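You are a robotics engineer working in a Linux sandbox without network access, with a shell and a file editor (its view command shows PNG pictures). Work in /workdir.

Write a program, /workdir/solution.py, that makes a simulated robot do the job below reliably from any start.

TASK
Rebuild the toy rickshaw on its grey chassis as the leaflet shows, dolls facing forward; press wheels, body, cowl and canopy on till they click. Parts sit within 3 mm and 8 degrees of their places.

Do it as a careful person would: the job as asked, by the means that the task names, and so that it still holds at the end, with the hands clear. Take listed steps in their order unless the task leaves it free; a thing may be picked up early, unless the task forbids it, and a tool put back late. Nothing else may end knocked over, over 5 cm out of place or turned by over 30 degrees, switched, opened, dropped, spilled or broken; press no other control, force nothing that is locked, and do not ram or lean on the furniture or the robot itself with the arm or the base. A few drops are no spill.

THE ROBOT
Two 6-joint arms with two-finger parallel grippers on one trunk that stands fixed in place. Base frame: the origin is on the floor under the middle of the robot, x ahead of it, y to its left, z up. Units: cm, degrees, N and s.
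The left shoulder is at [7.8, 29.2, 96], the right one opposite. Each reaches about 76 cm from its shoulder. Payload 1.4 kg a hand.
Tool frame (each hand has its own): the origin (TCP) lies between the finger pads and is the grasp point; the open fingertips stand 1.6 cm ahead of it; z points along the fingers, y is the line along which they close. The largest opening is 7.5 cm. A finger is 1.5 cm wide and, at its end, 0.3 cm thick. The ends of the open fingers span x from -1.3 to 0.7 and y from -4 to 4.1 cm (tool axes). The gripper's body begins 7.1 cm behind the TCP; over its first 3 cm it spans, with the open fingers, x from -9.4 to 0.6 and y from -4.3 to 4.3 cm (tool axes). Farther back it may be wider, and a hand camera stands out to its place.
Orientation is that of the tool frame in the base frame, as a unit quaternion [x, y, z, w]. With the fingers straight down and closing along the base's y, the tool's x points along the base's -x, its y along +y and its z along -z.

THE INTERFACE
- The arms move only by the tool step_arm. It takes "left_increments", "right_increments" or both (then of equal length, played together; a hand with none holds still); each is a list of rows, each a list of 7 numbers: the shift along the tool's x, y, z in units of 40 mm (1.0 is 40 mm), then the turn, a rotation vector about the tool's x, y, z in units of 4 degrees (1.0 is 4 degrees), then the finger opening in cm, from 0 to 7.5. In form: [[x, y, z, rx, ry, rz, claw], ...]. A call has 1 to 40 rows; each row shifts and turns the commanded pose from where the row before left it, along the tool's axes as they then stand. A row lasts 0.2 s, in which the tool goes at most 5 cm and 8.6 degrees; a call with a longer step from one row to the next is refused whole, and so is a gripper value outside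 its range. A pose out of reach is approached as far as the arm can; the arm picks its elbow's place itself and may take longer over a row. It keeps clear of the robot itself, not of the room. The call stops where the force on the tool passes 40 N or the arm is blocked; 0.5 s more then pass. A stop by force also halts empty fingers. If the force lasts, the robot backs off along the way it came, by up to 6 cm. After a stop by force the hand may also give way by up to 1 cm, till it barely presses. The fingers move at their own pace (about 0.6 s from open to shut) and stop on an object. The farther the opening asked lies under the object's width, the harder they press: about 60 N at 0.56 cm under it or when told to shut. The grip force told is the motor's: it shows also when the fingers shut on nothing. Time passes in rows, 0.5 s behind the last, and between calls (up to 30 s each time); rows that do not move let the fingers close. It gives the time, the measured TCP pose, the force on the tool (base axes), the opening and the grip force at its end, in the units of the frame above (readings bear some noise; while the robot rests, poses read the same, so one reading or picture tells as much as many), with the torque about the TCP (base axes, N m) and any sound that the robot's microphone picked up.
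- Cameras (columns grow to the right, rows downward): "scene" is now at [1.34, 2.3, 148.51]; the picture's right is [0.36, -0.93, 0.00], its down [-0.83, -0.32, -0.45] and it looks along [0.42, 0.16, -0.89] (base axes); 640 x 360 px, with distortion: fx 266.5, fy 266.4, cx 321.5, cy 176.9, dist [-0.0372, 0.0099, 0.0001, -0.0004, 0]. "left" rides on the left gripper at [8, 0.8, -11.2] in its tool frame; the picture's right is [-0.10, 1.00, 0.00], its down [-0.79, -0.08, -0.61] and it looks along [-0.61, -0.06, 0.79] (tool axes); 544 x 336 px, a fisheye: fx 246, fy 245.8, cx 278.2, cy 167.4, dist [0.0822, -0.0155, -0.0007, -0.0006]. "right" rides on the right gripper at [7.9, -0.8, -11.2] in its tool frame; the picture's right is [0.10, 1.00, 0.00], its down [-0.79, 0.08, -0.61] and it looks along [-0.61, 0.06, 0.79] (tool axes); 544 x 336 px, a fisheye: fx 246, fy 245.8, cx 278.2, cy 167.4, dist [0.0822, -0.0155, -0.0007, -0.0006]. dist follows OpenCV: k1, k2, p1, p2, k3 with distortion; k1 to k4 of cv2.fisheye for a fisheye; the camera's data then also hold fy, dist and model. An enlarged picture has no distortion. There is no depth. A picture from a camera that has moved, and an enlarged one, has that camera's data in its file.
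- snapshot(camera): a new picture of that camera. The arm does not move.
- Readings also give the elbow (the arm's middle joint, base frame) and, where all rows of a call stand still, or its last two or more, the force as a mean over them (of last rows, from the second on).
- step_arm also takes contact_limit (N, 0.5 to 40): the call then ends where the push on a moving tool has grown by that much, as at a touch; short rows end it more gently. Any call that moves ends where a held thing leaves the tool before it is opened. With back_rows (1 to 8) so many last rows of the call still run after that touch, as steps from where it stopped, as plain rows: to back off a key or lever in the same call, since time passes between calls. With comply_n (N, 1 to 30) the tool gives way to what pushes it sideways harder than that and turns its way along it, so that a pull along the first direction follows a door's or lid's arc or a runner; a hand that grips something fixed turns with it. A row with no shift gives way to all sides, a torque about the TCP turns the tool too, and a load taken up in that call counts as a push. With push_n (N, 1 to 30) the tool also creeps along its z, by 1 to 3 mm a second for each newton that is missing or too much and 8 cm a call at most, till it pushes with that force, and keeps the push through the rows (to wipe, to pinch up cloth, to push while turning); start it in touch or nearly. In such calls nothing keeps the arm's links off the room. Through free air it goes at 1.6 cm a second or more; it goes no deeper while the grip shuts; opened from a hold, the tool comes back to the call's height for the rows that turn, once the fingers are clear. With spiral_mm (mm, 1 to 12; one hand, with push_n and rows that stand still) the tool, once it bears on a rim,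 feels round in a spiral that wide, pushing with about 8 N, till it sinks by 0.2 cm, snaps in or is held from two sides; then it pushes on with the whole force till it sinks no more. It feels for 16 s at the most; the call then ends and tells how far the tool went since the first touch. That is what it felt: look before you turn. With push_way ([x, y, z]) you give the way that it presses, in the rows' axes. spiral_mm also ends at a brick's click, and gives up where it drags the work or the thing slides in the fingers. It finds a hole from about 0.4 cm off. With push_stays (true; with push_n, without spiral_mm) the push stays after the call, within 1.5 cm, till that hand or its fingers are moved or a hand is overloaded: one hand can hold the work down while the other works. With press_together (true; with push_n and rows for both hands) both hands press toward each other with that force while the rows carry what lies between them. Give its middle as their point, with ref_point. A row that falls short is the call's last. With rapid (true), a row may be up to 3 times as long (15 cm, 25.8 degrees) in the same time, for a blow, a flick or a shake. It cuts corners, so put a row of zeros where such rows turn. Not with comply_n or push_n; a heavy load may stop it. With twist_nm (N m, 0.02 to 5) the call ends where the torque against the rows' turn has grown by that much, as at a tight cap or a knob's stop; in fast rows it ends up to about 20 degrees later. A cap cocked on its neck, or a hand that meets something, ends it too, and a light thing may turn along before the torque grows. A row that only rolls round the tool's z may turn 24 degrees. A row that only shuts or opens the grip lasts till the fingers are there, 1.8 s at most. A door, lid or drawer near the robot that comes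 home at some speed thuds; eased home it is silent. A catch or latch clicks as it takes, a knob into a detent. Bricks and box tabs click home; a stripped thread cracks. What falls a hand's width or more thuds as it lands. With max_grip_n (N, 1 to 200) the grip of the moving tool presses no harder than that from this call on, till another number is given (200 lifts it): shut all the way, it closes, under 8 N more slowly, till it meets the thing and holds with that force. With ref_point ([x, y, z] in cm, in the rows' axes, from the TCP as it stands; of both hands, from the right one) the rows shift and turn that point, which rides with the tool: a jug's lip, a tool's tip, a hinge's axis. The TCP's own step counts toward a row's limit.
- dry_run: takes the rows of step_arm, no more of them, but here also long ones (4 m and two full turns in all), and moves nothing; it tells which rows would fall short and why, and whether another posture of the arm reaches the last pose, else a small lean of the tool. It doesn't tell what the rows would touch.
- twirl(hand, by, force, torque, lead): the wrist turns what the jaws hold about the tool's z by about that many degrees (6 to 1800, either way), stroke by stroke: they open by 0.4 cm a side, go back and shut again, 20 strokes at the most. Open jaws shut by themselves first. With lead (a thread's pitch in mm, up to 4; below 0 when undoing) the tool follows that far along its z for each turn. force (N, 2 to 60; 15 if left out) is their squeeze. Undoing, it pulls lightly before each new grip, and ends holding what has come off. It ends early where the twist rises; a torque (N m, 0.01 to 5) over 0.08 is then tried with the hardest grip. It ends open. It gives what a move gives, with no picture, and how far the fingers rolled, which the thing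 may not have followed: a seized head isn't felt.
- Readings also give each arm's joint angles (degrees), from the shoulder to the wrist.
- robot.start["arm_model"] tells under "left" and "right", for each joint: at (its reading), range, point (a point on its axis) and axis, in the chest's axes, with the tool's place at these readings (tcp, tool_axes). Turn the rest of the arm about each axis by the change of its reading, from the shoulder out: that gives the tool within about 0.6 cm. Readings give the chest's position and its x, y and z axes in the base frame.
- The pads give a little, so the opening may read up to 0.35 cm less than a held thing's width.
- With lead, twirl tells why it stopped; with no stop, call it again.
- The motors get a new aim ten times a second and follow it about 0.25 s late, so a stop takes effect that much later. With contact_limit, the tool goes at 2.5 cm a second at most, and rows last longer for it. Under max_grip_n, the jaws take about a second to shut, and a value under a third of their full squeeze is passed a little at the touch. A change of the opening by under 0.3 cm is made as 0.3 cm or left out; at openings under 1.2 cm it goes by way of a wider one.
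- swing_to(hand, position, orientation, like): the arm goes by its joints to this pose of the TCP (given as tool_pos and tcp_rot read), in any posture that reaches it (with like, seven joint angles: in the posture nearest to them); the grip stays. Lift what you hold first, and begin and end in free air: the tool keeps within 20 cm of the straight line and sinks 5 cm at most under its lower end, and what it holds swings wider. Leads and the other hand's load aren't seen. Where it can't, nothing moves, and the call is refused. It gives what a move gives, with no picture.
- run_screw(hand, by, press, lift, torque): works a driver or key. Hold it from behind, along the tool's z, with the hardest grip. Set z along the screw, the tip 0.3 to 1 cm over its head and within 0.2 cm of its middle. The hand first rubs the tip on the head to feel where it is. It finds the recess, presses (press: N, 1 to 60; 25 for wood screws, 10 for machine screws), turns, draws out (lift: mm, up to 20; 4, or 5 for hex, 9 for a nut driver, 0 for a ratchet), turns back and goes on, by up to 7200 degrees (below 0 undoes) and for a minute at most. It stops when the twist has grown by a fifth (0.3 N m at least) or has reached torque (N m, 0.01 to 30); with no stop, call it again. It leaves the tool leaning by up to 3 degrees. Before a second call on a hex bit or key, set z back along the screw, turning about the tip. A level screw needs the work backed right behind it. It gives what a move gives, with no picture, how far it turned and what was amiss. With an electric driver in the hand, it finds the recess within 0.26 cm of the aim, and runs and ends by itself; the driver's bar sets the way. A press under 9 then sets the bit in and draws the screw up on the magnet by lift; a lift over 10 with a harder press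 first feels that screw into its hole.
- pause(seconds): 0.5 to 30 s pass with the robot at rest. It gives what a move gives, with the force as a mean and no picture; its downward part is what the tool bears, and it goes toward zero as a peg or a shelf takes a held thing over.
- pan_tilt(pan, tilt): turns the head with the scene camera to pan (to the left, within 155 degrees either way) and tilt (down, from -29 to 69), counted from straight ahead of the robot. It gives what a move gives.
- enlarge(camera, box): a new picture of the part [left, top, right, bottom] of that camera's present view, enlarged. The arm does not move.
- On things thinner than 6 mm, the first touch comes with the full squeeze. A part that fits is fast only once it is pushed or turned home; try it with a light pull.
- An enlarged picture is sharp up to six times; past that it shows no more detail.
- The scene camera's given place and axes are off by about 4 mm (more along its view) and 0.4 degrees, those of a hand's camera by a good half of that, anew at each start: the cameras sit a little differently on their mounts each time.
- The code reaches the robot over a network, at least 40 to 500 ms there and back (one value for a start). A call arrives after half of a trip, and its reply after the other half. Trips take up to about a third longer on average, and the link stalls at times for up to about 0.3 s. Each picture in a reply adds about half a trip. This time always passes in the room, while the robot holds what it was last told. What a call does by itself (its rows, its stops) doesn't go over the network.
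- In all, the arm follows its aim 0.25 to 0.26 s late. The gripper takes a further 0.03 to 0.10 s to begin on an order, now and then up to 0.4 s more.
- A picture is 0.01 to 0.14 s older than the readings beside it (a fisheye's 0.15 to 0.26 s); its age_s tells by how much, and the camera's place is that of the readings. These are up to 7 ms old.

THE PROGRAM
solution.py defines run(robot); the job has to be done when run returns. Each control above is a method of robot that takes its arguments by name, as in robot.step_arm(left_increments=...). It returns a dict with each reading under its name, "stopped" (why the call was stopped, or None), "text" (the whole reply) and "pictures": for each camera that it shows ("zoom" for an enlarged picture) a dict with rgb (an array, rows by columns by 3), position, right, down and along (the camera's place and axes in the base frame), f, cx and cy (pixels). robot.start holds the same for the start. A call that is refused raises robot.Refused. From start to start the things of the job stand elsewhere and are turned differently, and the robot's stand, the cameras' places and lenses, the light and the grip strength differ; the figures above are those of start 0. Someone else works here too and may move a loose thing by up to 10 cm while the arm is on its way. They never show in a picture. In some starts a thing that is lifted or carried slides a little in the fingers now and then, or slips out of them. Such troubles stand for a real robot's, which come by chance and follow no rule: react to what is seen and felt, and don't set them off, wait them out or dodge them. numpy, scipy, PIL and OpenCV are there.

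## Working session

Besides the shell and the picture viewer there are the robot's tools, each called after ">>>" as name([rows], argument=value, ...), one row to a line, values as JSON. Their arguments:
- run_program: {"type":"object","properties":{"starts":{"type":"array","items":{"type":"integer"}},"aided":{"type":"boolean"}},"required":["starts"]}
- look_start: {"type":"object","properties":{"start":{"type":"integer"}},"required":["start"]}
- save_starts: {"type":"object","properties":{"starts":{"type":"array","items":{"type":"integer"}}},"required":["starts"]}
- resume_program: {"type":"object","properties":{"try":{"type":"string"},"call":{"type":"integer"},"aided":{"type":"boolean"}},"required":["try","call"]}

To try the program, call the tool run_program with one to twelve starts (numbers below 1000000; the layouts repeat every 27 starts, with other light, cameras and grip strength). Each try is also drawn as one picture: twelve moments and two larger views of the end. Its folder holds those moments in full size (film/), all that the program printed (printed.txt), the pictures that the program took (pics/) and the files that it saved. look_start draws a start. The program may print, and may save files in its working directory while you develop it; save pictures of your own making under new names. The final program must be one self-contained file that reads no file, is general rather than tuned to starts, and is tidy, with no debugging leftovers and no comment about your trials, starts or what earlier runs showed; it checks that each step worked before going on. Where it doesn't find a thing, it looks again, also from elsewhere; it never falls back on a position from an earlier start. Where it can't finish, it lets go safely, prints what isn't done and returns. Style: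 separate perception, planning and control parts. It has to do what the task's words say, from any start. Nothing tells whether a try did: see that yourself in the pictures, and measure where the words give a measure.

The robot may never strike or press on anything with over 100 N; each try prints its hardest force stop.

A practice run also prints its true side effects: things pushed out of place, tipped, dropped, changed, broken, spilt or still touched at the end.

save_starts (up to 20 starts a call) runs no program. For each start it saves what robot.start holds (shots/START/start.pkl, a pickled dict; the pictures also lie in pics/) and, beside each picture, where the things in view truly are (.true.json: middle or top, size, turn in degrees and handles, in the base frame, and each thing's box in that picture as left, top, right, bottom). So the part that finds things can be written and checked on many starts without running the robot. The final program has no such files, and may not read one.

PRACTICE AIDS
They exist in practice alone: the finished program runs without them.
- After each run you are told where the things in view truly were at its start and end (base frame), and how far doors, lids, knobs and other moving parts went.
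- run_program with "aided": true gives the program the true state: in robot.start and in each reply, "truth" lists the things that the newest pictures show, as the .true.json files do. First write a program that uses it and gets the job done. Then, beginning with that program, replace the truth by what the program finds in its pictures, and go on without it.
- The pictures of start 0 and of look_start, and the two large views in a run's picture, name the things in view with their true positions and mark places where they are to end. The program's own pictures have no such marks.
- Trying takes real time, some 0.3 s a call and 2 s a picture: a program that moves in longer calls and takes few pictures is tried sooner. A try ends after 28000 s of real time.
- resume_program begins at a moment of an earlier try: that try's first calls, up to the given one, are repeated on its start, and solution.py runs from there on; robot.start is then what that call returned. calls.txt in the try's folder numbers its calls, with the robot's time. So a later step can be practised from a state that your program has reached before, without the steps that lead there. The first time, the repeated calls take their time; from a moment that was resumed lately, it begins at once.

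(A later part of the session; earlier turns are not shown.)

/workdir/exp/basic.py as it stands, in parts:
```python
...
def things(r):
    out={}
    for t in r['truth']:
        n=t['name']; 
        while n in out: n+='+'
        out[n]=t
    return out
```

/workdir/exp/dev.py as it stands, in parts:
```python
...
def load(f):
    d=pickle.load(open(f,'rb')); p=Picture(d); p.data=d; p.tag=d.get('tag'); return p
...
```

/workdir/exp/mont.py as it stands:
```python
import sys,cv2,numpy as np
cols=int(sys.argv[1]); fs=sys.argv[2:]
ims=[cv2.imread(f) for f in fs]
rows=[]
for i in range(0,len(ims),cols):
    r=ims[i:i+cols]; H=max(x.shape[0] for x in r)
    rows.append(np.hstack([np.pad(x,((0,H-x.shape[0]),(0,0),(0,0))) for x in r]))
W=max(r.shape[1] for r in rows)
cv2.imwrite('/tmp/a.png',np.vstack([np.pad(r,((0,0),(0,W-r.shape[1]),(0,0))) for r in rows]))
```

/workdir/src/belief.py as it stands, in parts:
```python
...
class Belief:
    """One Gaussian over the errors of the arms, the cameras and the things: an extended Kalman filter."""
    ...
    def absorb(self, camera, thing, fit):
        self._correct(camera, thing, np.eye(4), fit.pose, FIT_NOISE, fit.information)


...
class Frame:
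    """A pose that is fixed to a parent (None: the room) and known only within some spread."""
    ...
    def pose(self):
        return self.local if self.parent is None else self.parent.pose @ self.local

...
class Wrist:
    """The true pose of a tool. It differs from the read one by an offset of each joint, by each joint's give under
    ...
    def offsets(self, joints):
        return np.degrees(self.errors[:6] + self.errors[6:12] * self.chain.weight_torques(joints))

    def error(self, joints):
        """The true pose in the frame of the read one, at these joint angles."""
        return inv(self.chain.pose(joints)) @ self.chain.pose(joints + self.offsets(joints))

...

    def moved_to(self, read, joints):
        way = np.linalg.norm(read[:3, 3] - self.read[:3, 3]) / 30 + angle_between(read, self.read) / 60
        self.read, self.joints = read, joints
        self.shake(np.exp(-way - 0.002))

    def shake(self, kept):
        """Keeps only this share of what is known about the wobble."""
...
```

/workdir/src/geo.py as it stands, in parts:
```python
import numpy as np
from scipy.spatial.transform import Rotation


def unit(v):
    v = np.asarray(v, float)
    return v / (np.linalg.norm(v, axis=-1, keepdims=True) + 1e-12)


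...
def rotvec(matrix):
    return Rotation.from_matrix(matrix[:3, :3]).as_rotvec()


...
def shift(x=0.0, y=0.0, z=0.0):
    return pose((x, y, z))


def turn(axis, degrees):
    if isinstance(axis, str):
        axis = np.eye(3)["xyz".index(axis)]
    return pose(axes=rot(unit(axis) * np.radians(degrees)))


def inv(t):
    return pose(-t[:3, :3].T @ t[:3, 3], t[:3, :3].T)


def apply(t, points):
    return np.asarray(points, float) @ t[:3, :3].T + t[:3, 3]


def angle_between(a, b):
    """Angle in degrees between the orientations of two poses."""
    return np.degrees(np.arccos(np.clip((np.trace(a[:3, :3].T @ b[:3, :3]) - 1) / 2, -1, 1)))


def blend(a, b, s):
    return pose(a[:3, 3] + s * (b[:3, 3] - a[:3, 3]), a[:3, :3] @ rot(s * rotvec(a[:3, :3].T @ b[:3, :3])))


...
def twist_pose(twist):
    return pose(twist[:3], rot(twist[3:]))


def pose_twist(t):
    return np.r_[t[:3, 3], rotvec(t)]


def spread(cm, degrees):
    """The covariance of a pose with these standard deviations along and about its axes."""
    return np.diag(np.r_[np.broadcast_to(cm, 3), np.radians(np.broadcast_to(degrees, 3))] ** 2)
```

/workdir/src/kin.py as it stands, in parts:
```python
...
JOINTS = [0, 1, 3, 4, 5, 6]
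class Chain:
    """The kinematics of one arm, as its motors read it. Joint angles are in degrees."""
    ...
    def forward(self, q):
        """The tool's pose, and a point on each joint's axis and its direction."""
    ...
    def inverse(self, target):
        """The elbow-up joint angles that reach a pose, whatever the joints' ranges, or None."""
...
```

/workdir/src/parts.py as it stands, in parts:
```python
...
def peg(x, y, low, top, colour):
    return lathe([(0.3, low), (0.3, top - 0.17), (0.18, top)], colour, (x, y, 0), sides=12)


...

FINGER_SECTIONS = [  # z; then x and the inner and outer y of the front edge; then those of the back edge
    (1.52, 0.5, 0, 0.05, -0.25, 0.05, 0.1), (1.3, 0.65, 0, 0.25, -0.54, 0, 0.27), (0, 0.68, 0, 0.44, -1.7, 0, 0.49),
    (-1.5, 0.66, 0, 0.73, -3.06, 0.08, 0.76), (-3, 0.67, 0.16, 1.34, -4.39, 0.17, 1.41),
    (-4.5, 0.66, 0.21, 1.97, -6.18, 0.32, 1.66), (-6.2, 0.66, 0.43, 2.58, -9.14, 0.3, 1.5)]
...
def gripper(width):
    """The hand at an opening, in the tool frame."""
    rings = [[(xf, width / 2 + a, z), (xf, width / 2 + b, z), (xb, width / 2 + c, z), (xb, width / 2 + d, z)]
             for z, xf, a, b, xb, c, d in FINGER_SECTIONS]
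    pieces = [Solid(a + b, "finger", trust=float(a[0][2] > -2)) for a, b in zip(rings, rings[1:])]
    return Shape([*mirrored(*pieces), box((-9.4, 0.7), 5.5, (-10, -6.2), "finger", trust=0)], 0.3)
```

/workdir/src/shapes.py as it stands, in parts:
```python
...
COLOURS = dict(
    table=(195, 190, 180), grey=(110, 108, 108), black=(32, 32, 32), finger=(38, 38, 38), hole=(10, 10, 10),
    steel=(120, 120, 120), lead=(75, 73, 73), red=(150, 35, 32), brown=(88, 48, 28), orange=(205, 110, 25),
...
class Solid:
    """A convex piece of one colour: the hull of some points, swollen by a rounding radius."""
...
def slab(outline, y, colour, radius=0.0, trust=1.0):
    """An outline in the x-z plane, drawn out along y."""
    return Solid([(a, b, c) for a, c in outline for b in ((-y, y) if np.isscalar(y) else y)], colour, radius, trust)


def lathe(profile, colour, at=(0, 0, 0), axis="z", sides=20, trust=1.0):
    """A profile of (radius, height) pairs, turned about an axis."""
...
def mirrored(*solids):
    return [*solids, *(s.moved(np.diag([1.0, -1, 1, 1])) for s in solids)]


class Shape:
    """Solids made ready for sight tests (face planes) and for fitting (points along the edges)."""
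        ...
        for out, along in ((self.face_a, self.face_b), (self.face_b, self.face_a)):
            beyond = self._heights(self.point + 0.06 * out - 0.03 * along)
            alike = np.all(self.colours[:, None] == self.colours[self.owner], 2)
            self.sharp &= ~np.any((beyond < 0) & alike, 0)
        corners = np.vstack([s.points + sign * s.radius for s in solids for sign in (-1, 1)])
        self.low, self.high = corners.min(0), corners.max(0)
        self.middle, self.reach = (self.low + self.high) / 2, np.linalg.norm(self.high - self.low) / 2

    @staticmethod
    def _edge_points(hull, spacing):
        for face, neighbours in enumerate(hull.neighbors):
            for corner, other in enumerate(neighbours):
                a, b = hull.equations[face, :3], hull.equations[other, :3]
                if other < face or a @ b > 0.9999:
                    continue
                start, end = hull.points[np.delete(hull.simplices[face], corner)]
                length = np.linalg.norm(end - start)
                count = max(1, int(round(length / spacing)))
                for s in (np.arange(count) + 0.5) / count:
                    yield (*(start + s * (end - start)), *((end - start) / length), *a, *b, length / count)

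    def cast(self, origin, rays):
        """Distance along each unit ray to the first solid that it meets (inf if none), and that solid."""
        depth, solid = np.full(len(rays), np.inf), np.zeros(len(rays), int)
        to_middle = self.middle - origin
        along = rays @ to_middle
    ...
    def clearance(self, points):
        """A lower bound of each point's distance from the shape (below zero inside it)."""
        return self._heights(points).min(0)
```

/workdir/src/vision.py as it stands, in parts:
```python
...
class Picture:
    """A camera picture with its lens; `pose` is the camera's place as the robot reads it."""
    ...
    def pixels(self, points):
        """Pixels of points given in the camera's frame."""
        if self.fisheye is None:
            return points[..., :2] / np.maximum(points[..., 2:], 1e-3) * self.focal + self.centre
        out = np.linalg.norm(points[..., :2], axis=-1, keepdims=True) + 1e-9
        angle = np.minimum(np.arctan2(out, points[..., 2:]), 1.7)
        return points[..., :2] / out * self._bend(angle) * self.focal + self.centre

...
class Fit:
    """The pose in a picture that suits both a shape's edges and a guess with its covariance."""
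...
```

```bash
cd /workdir && cat > /tmp/t2.py <<'E'
import sys,pickle,glob,time; sys.path.insert(0,'/workdir/src')
from belief import *; from parts import *; from kin import *
np.set_printoptions(precision=2,suppress=True,linewidth=200)
def rd(r,h): return pose(r[h+'_tool_pos'],Rotation.from_quat(r[h+'_tcp_rot']).as_matrix()),np.array(r[h+'_joint angles'])[JOINTS]
for run in ('008_start0','008_start6'):
  for mode in ('pic','read'):
    D='/workdir/runs/'+run+'/'; st=pickle.load(open(D+'start.pkl','rb'))
    B=Belief(); W={};C={};M={}
    for h in('left','right'):
        W[h]=Wrist(B,Chain(st,h),*rd(st,h)); M[h]=inv(W[h].read)@Picture(st['pictures'][h]).pose; C[h]=Frame(B,W[h],M[h],.22,.27)
    t=[t for t in st['truth'] if t['name']=='rickshaw chassis'][0]
    T0=shift(*t['centre'])@turn('z',t['yaw'])@shift(*-CHASSIS.middle)
    ch=Frame(B,None,T0,(1,1,.5),(.1,.1,3)); ch.shape=CHASSIS
    for h in W:
        E=[];A=[];b=[]
        for f in sorted(glob.glob(D+f'v_{h}??.pkl')):
            d=pickle.load(open(f,'rb')); p=Picture(d); r,q=rd(d['read'],h)
            A.append(np.hstack([r[:3,:3],np.eye(3)])); b.append(p.pose[:3,3]-r[:3,3])
            W[h].moved_to(p.pose@inv(M[h]) if mode=='pic' else r,q)
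            fit=B.fit(p,C[h],ch,[])
            tw=pose_twist(inv(fit.guess@shift(*CHASSIS.middle))@fit.pose@shift(*CHASSIS.middle)); E.append(np.r_[tw[:3],np.degrees(tw[3:])])
            B.absorb(C[h],ch,fit)
        x=np.linalg.lstsq(np.vstack(A),np.hstack(b),rcond=None)[0]
        print(run,mode,h,np.sqrt(np.mean(np.square(E[6:]),0)).round(3),'mount',C[h].local[:3,3],np.degrees(rotvec(inv(M[h])@C[h].local)),'given',x,np.std(np.vstack(A)@x-np.hstack(b)).round(3))
        d=pickle.load(open(D+('v_ownL7.5.pkl' if h=='left' else 'v_ownR.pkl'),'rb')); p=Picture(d)
        f=Fit(p,gripper(7.49),inv(M[h]),spread(.3,.3)); print('     by fingers',inv(f.pose)[:3,3],np.degrees(rotvec(inv(M[h])@inv(f.pose))))
E
python3 /tmp/t2.py
```

```text
008_start0 pic left [0.06 0.11 0.02 0.17 0.15 0.2 ] mount [  7.76   0.74 -11.08] [-0.01  0.08  0.04] given [  7.94   0.78 -11.19  -0.    -0.03  -0.05] 0.017
     by fingers [  7.52   0.77 -11.21] [ 0.23  0.01 -0.07]
008_start0 pic right [0.09 0.03 0.05 0.13 0.14 0.13] mount [  7.92  -0.65 -11.36] [-0.16  0.21  0.16] given [  7.96  -0.77 -11.18   0.03   0.1    0.02] 0.019
     by fingers [  7.84  -0.74 -11.3 ] [0.12 0.04 0.15]
008_start0 read left [0.06 0.12 0.02 0.19 0.13 0.21] mount [  7.74   0.75 -11.12] [-0.    0.04  0.  ] given [  7.94   0.78 -11.19  -0.    -0.03  -0.05] 0.017
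     by fingers [  7.52   0.77 -11.21] [ 0.23  0.01 -0.07]
008_start0 read right [0.08 0.03 0.06 0.12 0.15 0.12] mount [  7.92  -0.74 -11.33] [-0.1   0.14  0.14] given [  7.96  -0.77 -11.18   0.03   0.1    0.02] 0.019
     by fingers [  7.84  -0.74 -11.3 ] [0.12 0.04 0.15]
008_start6 pic left [0.09 0.07 0.04 0.18 0.13 0.19] mount [  8.14   0.97 -11.05] [-0.03  0.1   0.01] given [  7.95   0.78 -11.2   -0.03   0.02  -0.07] 0.017
     by fingers [  7.98   0.91 -11.18] [ 0.1  -0.01 -0.12]
008_start6 pic right [0.07 0.09 0.05 0.21 0.14 0.14] mount [  8.01  -0.86 -11.39] [0.1  0.46 0.38] given [  7.95  -0.78 -11.2    0.05  -0.08   0.01] 0.017
     by fingers [  8.07  -0.66 -11.33] [0.17 0.08 0.26]
008_start6 read left [0.08 0.08 0.05 0.19 0.12 0.19] mount [  8.12   0.94 -11.08] [-0.04  0.08  0.  ] given [  7.95   0.78 -11.2   -0.03   0.02  -0.07] 0.017
     by fingers [  7.98   0.91 -11.18] [ 0.1  -0.01 -0.12]
008_start6 read right [0.07 0.09 0.05 0.21 0.12 0.15] mount [  8.07  -0.8  -11.4 ] [0.13 0.53 0.4 ] given [  7.95  -0.78 -11.2    0.05  -0.08   0.01] 0.017
     by fingers [  8.07  -0.66 -11.33] [0.17 0.08 0.26]
```

```bash
cd /workdir && python3 exp/mont.py 4 runs/007_start0/v_{hb1,hb2,wh1,co3,ca1,ca2,ca3,ca4}.png && cp /tmp/a.png /tmp/b.png && python3 exp/mont.py 3 runs/008_start0/v_grip{0,1,2}.png
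```

```text
(no output)
```

View /tmp/b.png

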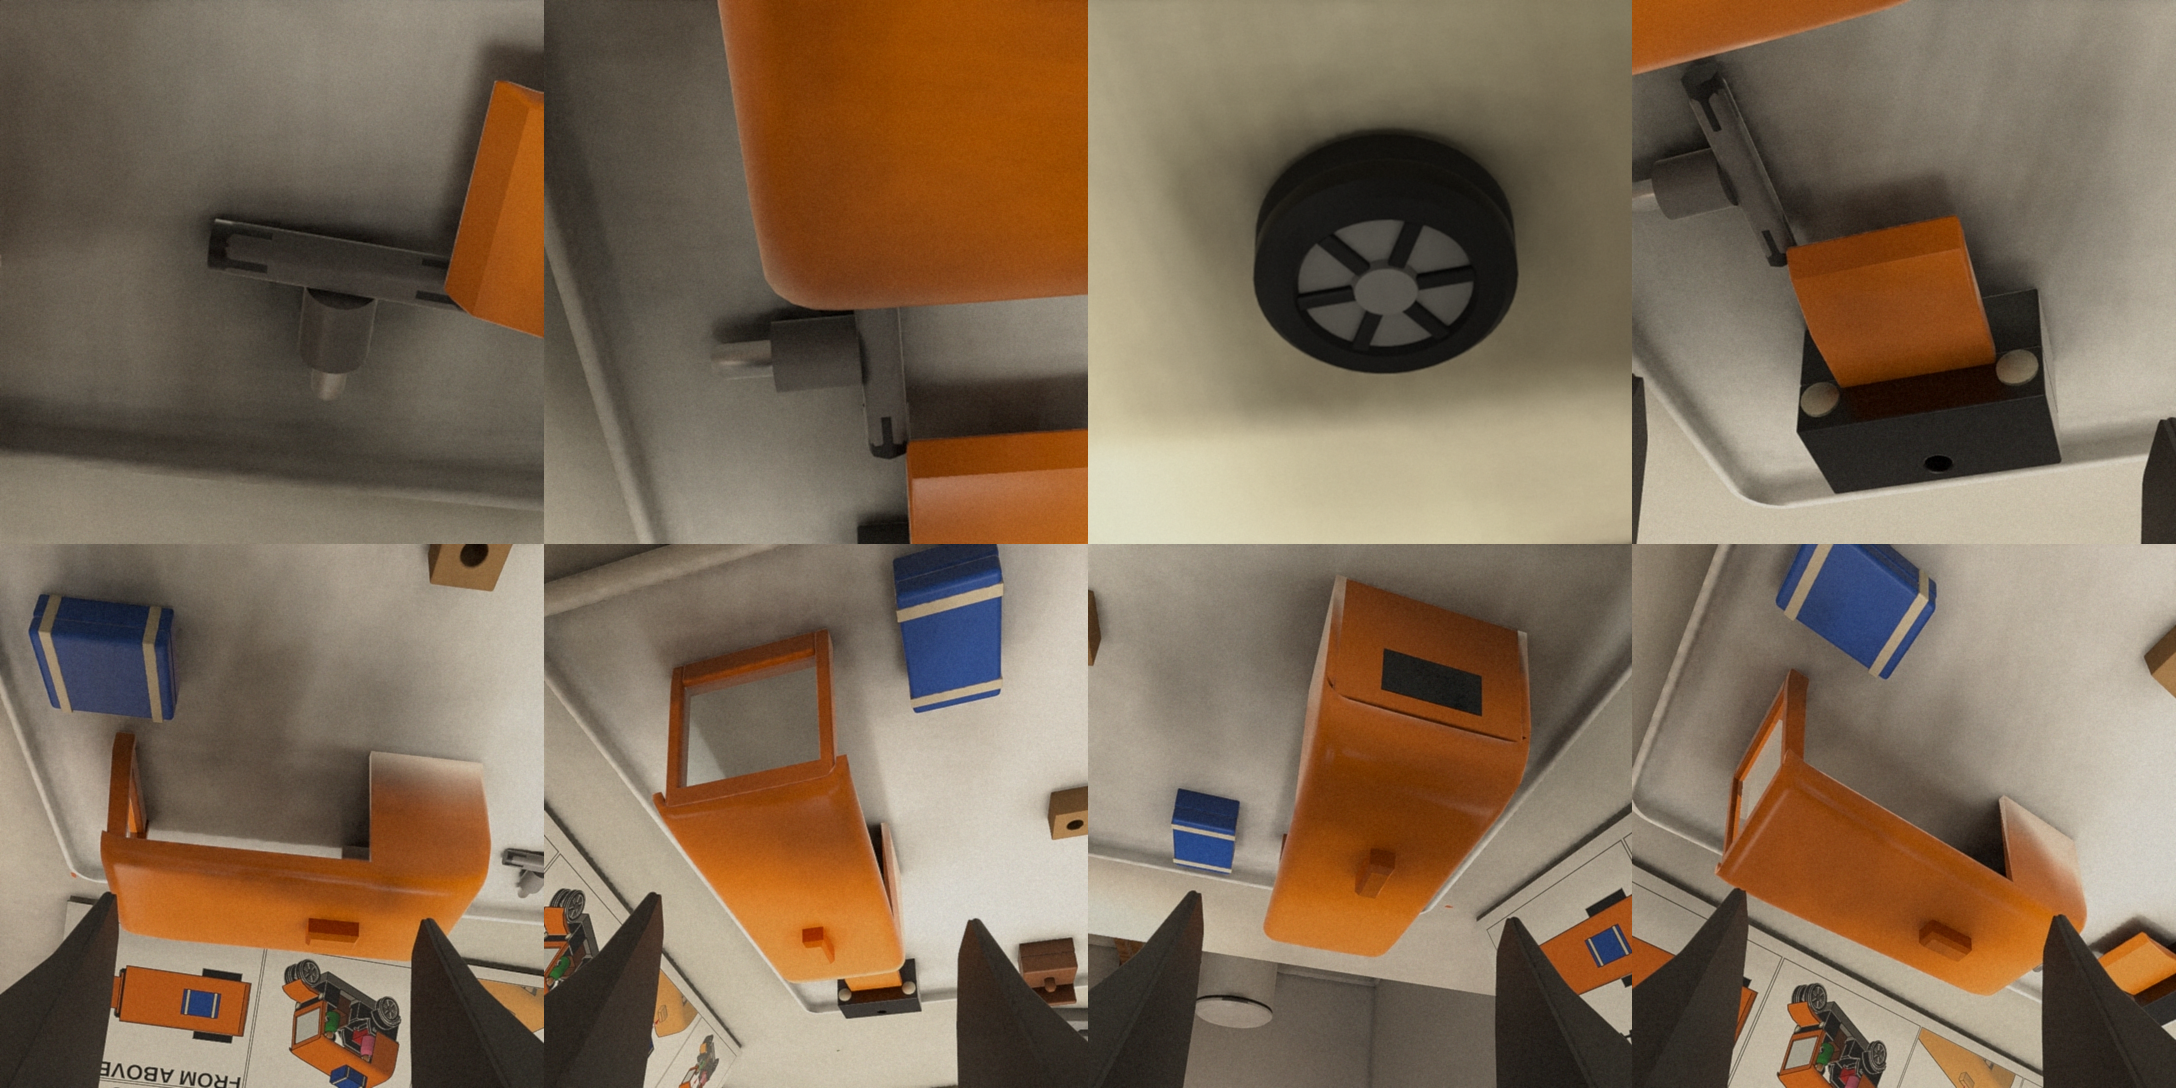

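View /tmp/a.png

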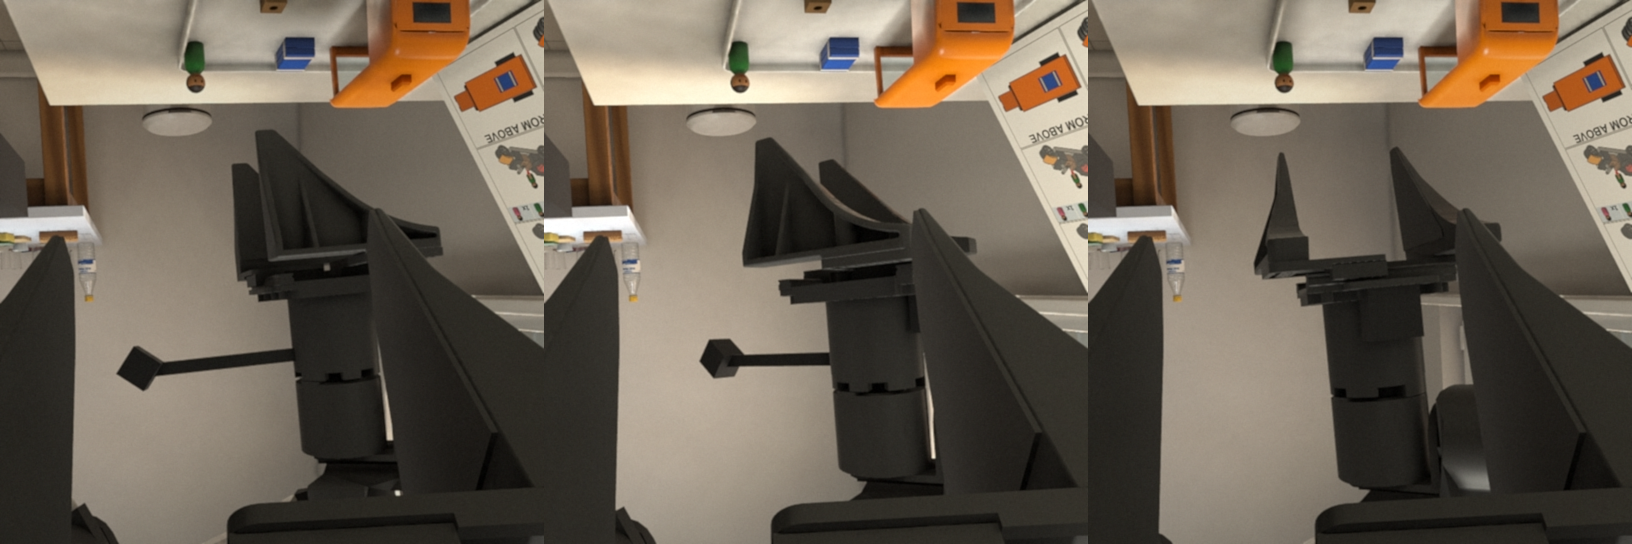

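```bash
cd /workdir && python3 - <<'E'
s=open('src/parts.py').read()
i=s.index('FINGER_SECTIONS')
s=s[:i]+'''def arch(x, z, inner, outer, y, colour):
    angles = np.radians(np.linspace(25, 155, 7))
    return [slab([(x + r * np.cos(a), z + r * np.sin(a)) for a in pair for r in (inner, outer)], y, colour)
            for pair in zip(angles, angles[1:])]


def ball(radius, height, colour):
    return lathe([(radius * np.cos(a), height + radius * np.sin(a)) for a in np.radians(np.linspace(-75, 88, 12))],
                 colour)


WHEEL = Shape([lathe([(1.55, 0), (1.7, 0.15), (1.7, 0.85), (1.55, 1.0)], "black", sides=32),
               lathe([(1.1, 0.9), (1.1, 1.01)], "hub", sides=24), lathe([(0.4, 1.0), (0.4, 1.1)], "hub", trust=0)])
BODY = Shape([
    box((-3.5, 3.6), 2.54, (0, 0.97), "black"), box((-3.5, -3.11), 2.54, (0.97, 3.2), "black"),
    box((3.21, 3.6), 2.54, (0.97, 2.4), "black"), box((-3.76, -3.5), 2.8, (2.44, 2.74), "black"),
    box(0.15, 0.8, (0.97, 1.45), "black"), box((-3.53, -3.5), 1.04, (1.02, 1.8), "yellow"),
    *mirrored(slab([(-3.5, 0.97), (-3.5, 3.2), (0.88, 3.2), (1.47, 2.0), (1.47, 0.97)], (2.15, 2.54), "black"),
              slab([(1.47, 0.97), (1.47, 1.33), (3.21, 2.4), (3.6, 2.4), (3.6, 0.97)], (2.15, 2.54), "black"),
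              box((-3.5, 0.7), (2.54, 2.8), (2.44, 2.74), "black"), *arch(-0.62, -0.45, 1.95, 2.2, (2.54, 3.75), "black"),
              box((-3.56, -3.5), (1.43, 2.27), (1.13, 2.03), "red"))])
COWL = Shape([
    box((-1.3, 1.085), 2.5, (0, 2.65), "black"), lathe([(0.28, 2.63), (0.28, 2.655)], "hole", (-0.7, 0, 0), sides=12),
    *mirrored(lathe([(0.42, 1.085), (0.34, 1.22), (0.13, 1.28)], "lamp", (0, 2.01, 1.92), "x", 12)),
    slab([(1.085, 1.7), (2.4, 1.75), (2.4, 1.5), (1.085, 1.45)], 1.61, "orange"),
    slab([(2.4, 1.75), (3.4, 1.5), (3.4, 1.25), (2.4, 1.5)], 1.61, "orange"),
    slab([(3.4, 1.5), (4.1, 1.15), (4.0, 0.95), (3.4, 1.25)], 1.61, "orange")])
SEAT = Shape([box((-1.2, 1.17), 1.49, (0, 1.98), "brown", 0.08), box((-1.48, -1.1), 1.49, (0.96, 3.2), "brown", 0.12),
              peg(0, 0, 1.98, 2.76, "brown")])
BENCH = Shape([box((-1.75, 1.15), 2.05, (0, 1.1), "red", 0.12), box((-1.75, -1.05), 2.05, (0.9, 4.0), "red", 0.2),
               peg(0, 0, 1.1, 1.88, "red")])
HANDLEBAR = Shape([lathe([(0.14, -0.8), (0.23, -0.65), (0.23, 0)], "steel", sides=12, trust=0.5),
                   lathe([(0.5, 0), (0.5, 1.2)], "lead"), box(0.35, 1.7, (1.2, 1.9), "lead", 0.1)])
DOLLS = {colour: Shape([lathe([(0.9, 0), (0.9, 1.6), (0.82, 2.1), (0.6, 2.45), (0.3, 2.65)], colour),
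                        ball(0.83, 3.22, "hair")]) for colour in ("green", "pink")}
QUARTER = np.radians(np.linspace(0, 90, 5))


def roof_rib(x, top):
    return [(x, side * y, z) for side in (-1, 1)
            for y, z in [(2.85, 4.4), *zip(2.05 + 0.8 * np.cos(QUARTER), top - 0.8 + 0.8 * np.sin(QUARTER))]]


CANOPY = Shape([
    Solid([*(p for a in QUARTER for p in roof_rib(-5.6 - np.cos(a), 5.25 + 0.5 * np.sin(a))), *roof_rib(5.6, 5.75),
           *roof_rib(6.6, 5.45)], "orange"),
    box((-6.6, -6.4), 2.85, (0, 4.4), "orange"), box((6.0, 6.5), 2.44, (0, 0.6), "orange"),
    box((-2.68, -1.12), 0.4, (5.75, 6.4), "orange"), box((-6.62, -6.6), 1.41, (2.28, 3.76), "black"),
    *mirrored(box((-6.6, -2.4), (2.65, 2.85), (0, 4.4), "orange"), box((6.0, 6.5), (2.04, 2.44), (0, 4.4), "orange"))])
SUITCASE = Shape([box(1.9, 1.28, (0, 1.57), "blue", 0.12), box((1.24, 1.58), 1.31, (0, 1.6), "strap"),
                  box((-1.58, -1.24), 1.31, (0, 1.6), "strap")])
BLOCK = Shape([box(0.9, 0.9, (0, 1.2), "wood")])
LEAFLET = Shape([slab([(-9.65, 0), (9.65, 0), (0, 26.5)], 21, "paper")], 1.0)
TRAY = Shape([box(15.4, 10.9, (0, 0.4), "table", trust=0), *mirrored(box(15.5, (10.6, 11), (0, 1.5), "table")),
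              box((15.1, 15.5), 11, (0, 1.5), "table"), box((-15.5, -15.1), 11, (0, 1.5), "table")], 1.0)

'''+s[i:]
open('src/parts.py','w').write(s)
s=open('src/shapes.py').read().replace("table=(195, 190, 180),","table=(195, 190, 180), paper=(200, 195, 180),")
open('src/shapes.py','w').write(s)
E
cat > src/rig.py <<'E'
import numpy as np
from geo import *
from kin import *
from belief import *
from parts import *


class Trouble(Exception):
    """A step did not go as it should."""


class Thing(Frame):
    """Something on the table or in a hand, with its shape."""

    def __init__(self, belief, name, shape):
        super().__init__(belief, None, np.eye(4), 0, 0)
        self.name, self.shape, self.found = name, shape, False

    @property
    def middle(self):
        return apply(self.pose, self.shape.middle)


class Hand:
    """One arm with its gripper and camera. Poses given to it are true poses, as far as the belief knows them."""

    def __init__(self, rig, side):
        self.rig, self.side, start = rig, side, rig.reply
        self.chain = Chain(start, side)
        self.tool = Wrist(rig.belief, self.chain, *self.reading())
        self.camera = Frame(rig.belief, self.tool, inv(self.tool.read) @ Picture(start["pictures"][side]).pose, 0.25, 0.3)
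        self.lens = Picture(start["pictures"][side])
        self.claw, self.load = min(7.5, self.width), None
        self.tool.shape = gripper(round(self.width, 2))

    def reading(self):
        reply = self.rig.reply
        read = pose(reply[self.side + "_tool_pos"], Rotation.from_quat(reply[self.side + "_tcp_rot"]).as_matrix())
        return read, np.array(reply[self.side + "_joint angles"])[JOINTS]

    @property
    def width(self):
        return self.rig.reply[self.side + "_width"]

    @property
    def force(self):
        return np.array(self.rig.reply.get(self.side + "_mean force", self.rig.reply[self.side + "_contact_force"]))

    @property
    def joints(self):
        """The true joint angles."""
        return self.tool.joints + self.tool.offsets(self.tool.joints)

    def solve(self, goal):
        """The true joint angles of a pose and how far the motors are from their ends there, or None and -90."""
        joints = self.chain.inverse(goal)
        return (None, -90.0) if joints is None else (joints, self.chain.leeway(joints - self.tool.offsets(joints)))

    def as_read(self, goal):
        """What the motors will read when the tool truly stands at `goal`."""
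        joints = self.chain.inverse(goal)
        joints = self.tool.joints if joints is None else joints - self.tool.offsets(joints)
        wobble = self.tool.errors[12:] * self.tool.kept(self.tool.pose, goal)
        return goal @ inv(twist_pose(wobble)) @ inv(self.tool.error(joints))

    def rows(self, poses, cm=4.0, degrees=8.0, still=0):
        """Rows that lead through poses at no more than so much a row."""
        way = [self.tool.read, *map(self.as_read, poses)]
        marks = np.cumsum([0] + [max(np.linalg.norm(b[:3, 3] - a[:3, 3]) / cm, angle_between(a, b) / degrees, 1e-6)
                                 for a, b in zip(way, way[1:])])
        stops = np.interp(np.linspace(0, marks[-1], int(np.ceil(marks[-1])) + 1), marks, np.arange(len(way)))
        way = [blend(way[min(int(s), len(way) - 2)], way[min(int(s), len(way) - 2) + 1], s - min(int(s), len(way) - 2))
               for s in stops]
        return [self.row(inv(a) @ b) for a, b in zip(way, way[1:])] + [self.row(np.eye(4))] * still

    def row(self, step):
        return [*map(float, step[:3, 3] / 4), *map(float, np.degrees(rotvec(step)) / 4), float(self.claw)]

    def play(self, rows, **options):
        for start in range(0, len(rows), 40):
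            reply = self.rig.call("step_arm", **{self.side + "_increments": rows[start:start + 40]}, **options)
            if reply["stopped"]:
                break
        return reply["stopped"]

    def move(self, *poses, cm=4.0, degrees=8.0, still=0, **options):
        return self.play(self.rows(poses, cm, degrees, still), **options)

    def miss(self, goal):
        return np.linalg.norm(goal[:3, 3] - self.tool.pose[:3, 3]) + angle_between(goal, self.tool.pose) / 25

    def settle(self, goal, within=0.06, tries=3):
        """Creeps up to a pose till the readings say that the tool is there."""
        for _ in range(tries):
            if self.miss(goal) > within:
                self.move(goal, cm=1.5, degrees=4)

    def grip(self, width, **options):
        self.claw = width
        self.play([self.row(np.eye(4))], **options)

    def picture(self, point=None, radius=None):
        """The whole view, or an enlarged picture of what lies within `radius` of a point."""
        if point is None:
            return Picture(self.rig.call("snapshot", camera=self.side)["pictures"][self.side])
        local = apply(inv(self.camera.pose), point)
        half = np.clip(1.05 * self.lens.focal[0] * np.arctan(radius / np.linalg.norm(local)), 45, 167)
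        middle = np.clip(self.lens.pixels(local), half, self.lens.size - half)
        box = [int(v) for v in (*(middle - half), *(middle + half))]
        return Picture(self.rig.call("enlarge", camera=self.side, box=box)["pictures"]["zoom"])


class Rig:
    """The robot, and what is believed about it and the things."""

    def __init__(self, robot):
        self.robot, self.reply, self.belief = robot, robot.start, Belief()
        self.left, self.right = self.hands = [Hand(self, side) for side in ("left", "right")]
        self.table = Frame(self.belief, None, shift(40, 0, 74), (0, 0, 1.5), 0)
        self.things = []

    def other(self, hand):
        return self.right if hand is self.left else self.left

    def call(self, control, **arguments):
        reply = getattr(self.robot, control)(**arguments)
        self.reply = {**self.reply, **reply}
        for hand in self.hands:
            hand.tool.moved_to(*hand.reading())
            hand.tool.shape = gripper(round(hand.width, 2))
        return reply

    @property
    def level(self):
        return self.table.pose[2, 3]

    @property
    def scenery(self):
        return [*(thing for thing in self.things if thing.found), self.left.tool, self.right.tool]
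E
python3 - <<'E'
s=open('/workdir/src/belief.py').read()
s=s.replace('''    def moved_to(self, read, joints):
        way = np.linalg.norm(read[:3, 3] - self.read[:3, 3]) / 30 + angle_between(read, self.read) / 60
        self.read, self.joints = read, joints
        self.shake(np.exp(-way - 0.002))
''','''    @staticmethod
    def kept(a, b):
        """The share of the wobble that is left after a move from one pose to another."""
        return np.exp(-np.linalg.norm(a[:3, 3] - b[:3, 3]) / 30 - angle_between(a, b) / 60 - 0.002)

    def moved_to(self, read, joints):
        kept = self.kept(self.read, read)
        self.read, self.joints = read, joints
        self.shake(kept)
''')
open('/workdir/src/belief.py','w').write(s)
E
cat > src/plan.py <<'E'
import functools
import numpy as np
from geo import *
from parts import *
from rig import *

DOWN = turn("y", 180)


@functools.lru_cache(maxsize=64)
def hand_spheres(width):
    """Spheres (x, y, z, radius) in the tool frame that stand for the hand at an opening."""
    sections = np.array(FINGER_SECTIONS)[::-1]
    rows = []
    for z in (1.52, 1.3, 1.0, 0.7, 0.35, 0, -0.4, -0.9, -1.5, -2.2, -3, -4, -5, -6.2):
        xf, a, b, xb, c, d = (np.interp(z, sections[:, 0], column) for column in sections.T[1:])
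        for s in np.linspace(0, 1, 4 if z > 0.5 else 7):
            rows += [(xf + s * (xb - xf), side * (width / 2 + y), z, max(0.0, -0.08 * z))
                     for y in (a + s * (c - a), b + s * (d - b)) for side in (-1, 1)]
    half = max(4.3, width / 2 + 1.7)
    rows += [(x, y, -7.8, 1.9) for x in np.linspace(-8.2, -0.5, 4) for y in np.linspace(-half, half, 5)]
    rows += [(x, 0, -12.2, 1.5) for x in (0, 2, 4, 6)]
    return np.array([*rows, (8.75, 0, -12.2, 3.0), (-4.4, 0, -12.5, 4.0), (-4.4, 0, -17, 5.0)])


def body_spheres(hand, goal, joints, width, load=None):
    """Spheres in the room for an arm with its hand and the shape that it holds at a pose in the tool."""
    tool = hand_spheres(round(width, 1))
    if load is not None:
        points = apply(load[1], load[0].point[::max(1, len(load[0].point) // 120)])
        tool = np.vstack([tool, np.column_stack([points, np.zeros(len(points))])])
    axes = hand.chain.forward(joints)[1]
    links = [axes[a] + s * (axes[b] - axes[a]) for a, b in ((1, 2), (2, 3)) for s in (0.25, 0.5, 0.75, 1)]
    return np.vstack([np.column_stack([apply(goal, tool[:, :3]), tool[:, 3]]), np.column_stack([links, [5.5] * 8])])


def gap_to(shape, t, spheres):
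    points = apply(inv(t), spheres[:, :3])
    outside = np.linalg.norm(np.maximum(np.maximum(shape.low - points, points - shape.high), 0), axis=1) - spheres[:, 3]
    near = outside < 3
    return np.maximum(shape.clearance(points[near]) - spheres[near, 3], outside[near]).min() if near.any() else 3.0


def gap_between(a, b):
    distances = np.linalg.norm(a[::3, None, :3] - b[a[0, 3] < 0::3, :3], axis=2) if False else None
    from scipy.spatial.distance import cdist
    return (cdist(a[:, :3], b[:, :3]) - a[:, 3:] - b[:, 3]).min()


class Room:
    """What a hand has to keep clear of, as things stand now."""

    def __init__(self, hand, ignore=(), other=None):
        rig = hand.rig
        self.hand, self.level = hand, rig.level
        self.placed = [(thing.shape, thing.pose) for thing in rig.things
                       if thing.found and thing not in ignore and not carried(thing, hand)]
        self.load = None if hand.load is None else (hand.load.shape, hand.load.local)
        mate = rig.other(hand)
        self.mate = body_spheres(mate, mate.tool.pose, mate.joints, mate.width) if other is None else other

    def gap(self, goal, joints, width, load=None, floor=True):
        """The least clearance of the arm at a pose, up to 3 cm."""
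        spheres = body_spheres(self.hand, goal, joints, width, load)
        middle = spheres[:-8, :3].mean(0)
        gaps = [gap_to(shape, t, spheres) for shape, t in self.placed
                if shape.reach > 15 or np.linalg.norm(apply(t, shape.middle) - middle) < shape.reach + 24]
        low = (spheres[:, 2] - spheres[:, 3]).min() - self.level if floor else 3.0
        return min([*gaps, low, gap_between(spheres, self.mate)])

    def raised(self, joints, height):
        """Joint angles with the tool higher up, and nearer to the shoulder where it has to be."""
        t = self.hand.chain.pose(joints)
        inward = unit((self.hand.chain.base - t[:3, 3]) * [1, 1, 0])
        for way in (0, 2, 5, 9, 14):
            found, leeway = self.hand.solve(shift(*(inward * way + [0, 0, height])) @ t)
            if leeway > 1:
                return found
        return joints

    def route(self, goal, width, margin=1.5):
        """Poses that lead clear of everything to `goal`, or None."""
        hand = self.hand
        start, (end, leeway) = hand.joints, hand.solve(goal)
        if leeway < 0:
            return None
        ends = [(hand.chain.pose(q), self.gap(hand.chain.pose(q), q, width, self.load)) for q in (start, end)]
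        for vias in self._detours(start, end):
            corners = [start, *vias, end]
            path = [a + (b - a) * s for a, b in zip(corners, corners[1:])
                    for s in np.linspace(0, 1, 2 + int(np.abs(b - a) @ [1, 1, 0.8, 0.5, 0.4, 0.3] / 4))[1:]]
            poses = [hand.chain.pose(q) for q in path]
            needs = [min([margin, *(gap - 0.1 + 0.2 * np.linalg.norm(t[:3, 3] - at[:3, 3]) for at, gap in ends)])
                     for t in poses]
            order = np.argsort(np.arange(len(path)) % 5, kind="stable")
            if all(self.gap(poses[i], path[i], width, self.load) >= needs[i] for i in order):
                return [*poses[:-1], goal]
        return None

    def _detours(self, start, end):
        yield []
        for height in (4, 9, 16):
            first, last = self.raised(start, height), self.raised(end, height)
            yield [first]
            yield [last]
            yield [first, last]
        random = np.random.default_rng(0)
        for _ in range(25):
            first, last = self.raised(start, random.uniform(3, 14)), self.raised(end, random.uniform(3, 14))
            middle = first + (last - first) * random.uniform(0, 1, 6) + random.normal(0, 1, 6) * [10, 0, 0, 0, 10, 20]
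            middle = self.raised(middle + [0, -random.uniform(0, 30), 0, 0, 0, 0], random.uniform(0, 8))
            if self.hand.chain.leeway(middle) > 4:
                yield [first, middle, last]


def carried(thing, hand):
    while isinstance(thing, Frame):
        thing = thing.parent
    return thing is hand.tool
E
python3 - <<'E'
s=open('/workdir/src/plan.py').read()
s=s.replace('''    distances = np.linalg.norm(a[::3, None, :3] - b[a[0, 3] < 0::3, :3], axis=2) if False else None
    from scipy.spatial.distance import cdist
''','').replace("import numpy as np\n","import numpy as np\nfrom scipy.spatial.distance import cdist\n",1)
open('/workdir/src/plan.py','w').write(s)
E
python3 -c "
import sys,time; sys.path.insert(0,'src'); t=time.time()
from plan import *; print(time.time()-t); t=time.time(); gripper(3.3); print(time.time()-t, len(hand_spheres(3.)))
import json
for s in range(17):
    import pickle
    st=pickle.load(open(f'shots/{s}/start.pkl','rb'))
    print(s,st['chest position'],st['left_tool_pos'],st['right_tool_pos'],st['left_width'],st['right_width'])
"
```

```text
0.4791719913482666
0.0070459842681884766 371
0 [-0.01, -0.01, 96.01] [28.35, 17.66, 101.42] [28.94, -41.61, 95.6] 7.49 7.49
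1 [-0.01, -0.01, 96.01] [27.81, 43.58, 100.07] [33.74, -20.39, 95.91] 7.5 7.5
2 [0.01, 0.0, 96.02] [22.07, 50.55, 95.71] [29.01, -41.21, 95.64] 7.51 7.51
3 [0.0, 0.0, 96.0] [24.38, 48.25, 102.5] [31.28, -11.91, 95.83] 7.5 7.5
4 [0.01, 0.0, 96.0] [32.1, 22.96, 100.8] [28.98, -41.4, 95.7] 7.5 7.5
5 [-0.0, 0.0, 96.01] [29.01, 56.4, 95.89] [28.43, -43.12, 95.75] 7.5 7.5
6 [-0.01, 0.02, 96.0] [29.47, 15.64, 102.43] [31.9, -9.76, 95.86] 7.5 7.5
7 [0.0, -0.0, 96.0] [26.47, 46.07, 98.79] [29.6, -15.27, 99.61] 7.5 7.5
8 [0.01, -0.02, 95.99] [33.69, 20.49, 95.85] [32.02, -9.51, 95.86] 7.49 7.49
9 [-0.02, -0.0, 95.99] [25.05, 47.4, 95.82] [31.07, -12.24, 100.25] 7.5 7.5
10 [0.0, 0.01, 96.0] [35.67, 16.8, 95.85] [26.04, -46.41, 97.84] 7.5 7.5
11 [0.01, -0.01, 96.01] [30.36, 14.07, 98.32] [30.38, -13.89, 95.86] 7.49 7.49
12 [0.01, -0.01, 95.99] [25.48, 47.16, 98.1] [31.34, -11.5, 95.86] 7.51 7.51
13 [-0.01, 0.01, 96.01] [26.58, 45.97, 95.79] [34.94, -18.38, 95.86] 7.49 7.49
14 [0.0, -0.01, 96.02] [28.07, 43.19, 95.65] [35.7, -17.01, 95.87] 7.51 7.51
15 [0.01, 0.01, 95.99] [28.77, 56.51, 95.9] [28.39, -42.74, 95.72] 7.5 7.5
16 [-0.01, -0.01, 96.01] [30.54, 13.67, 102.03] [34.98, -18.25, 95.86] 7.5 7.5
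```

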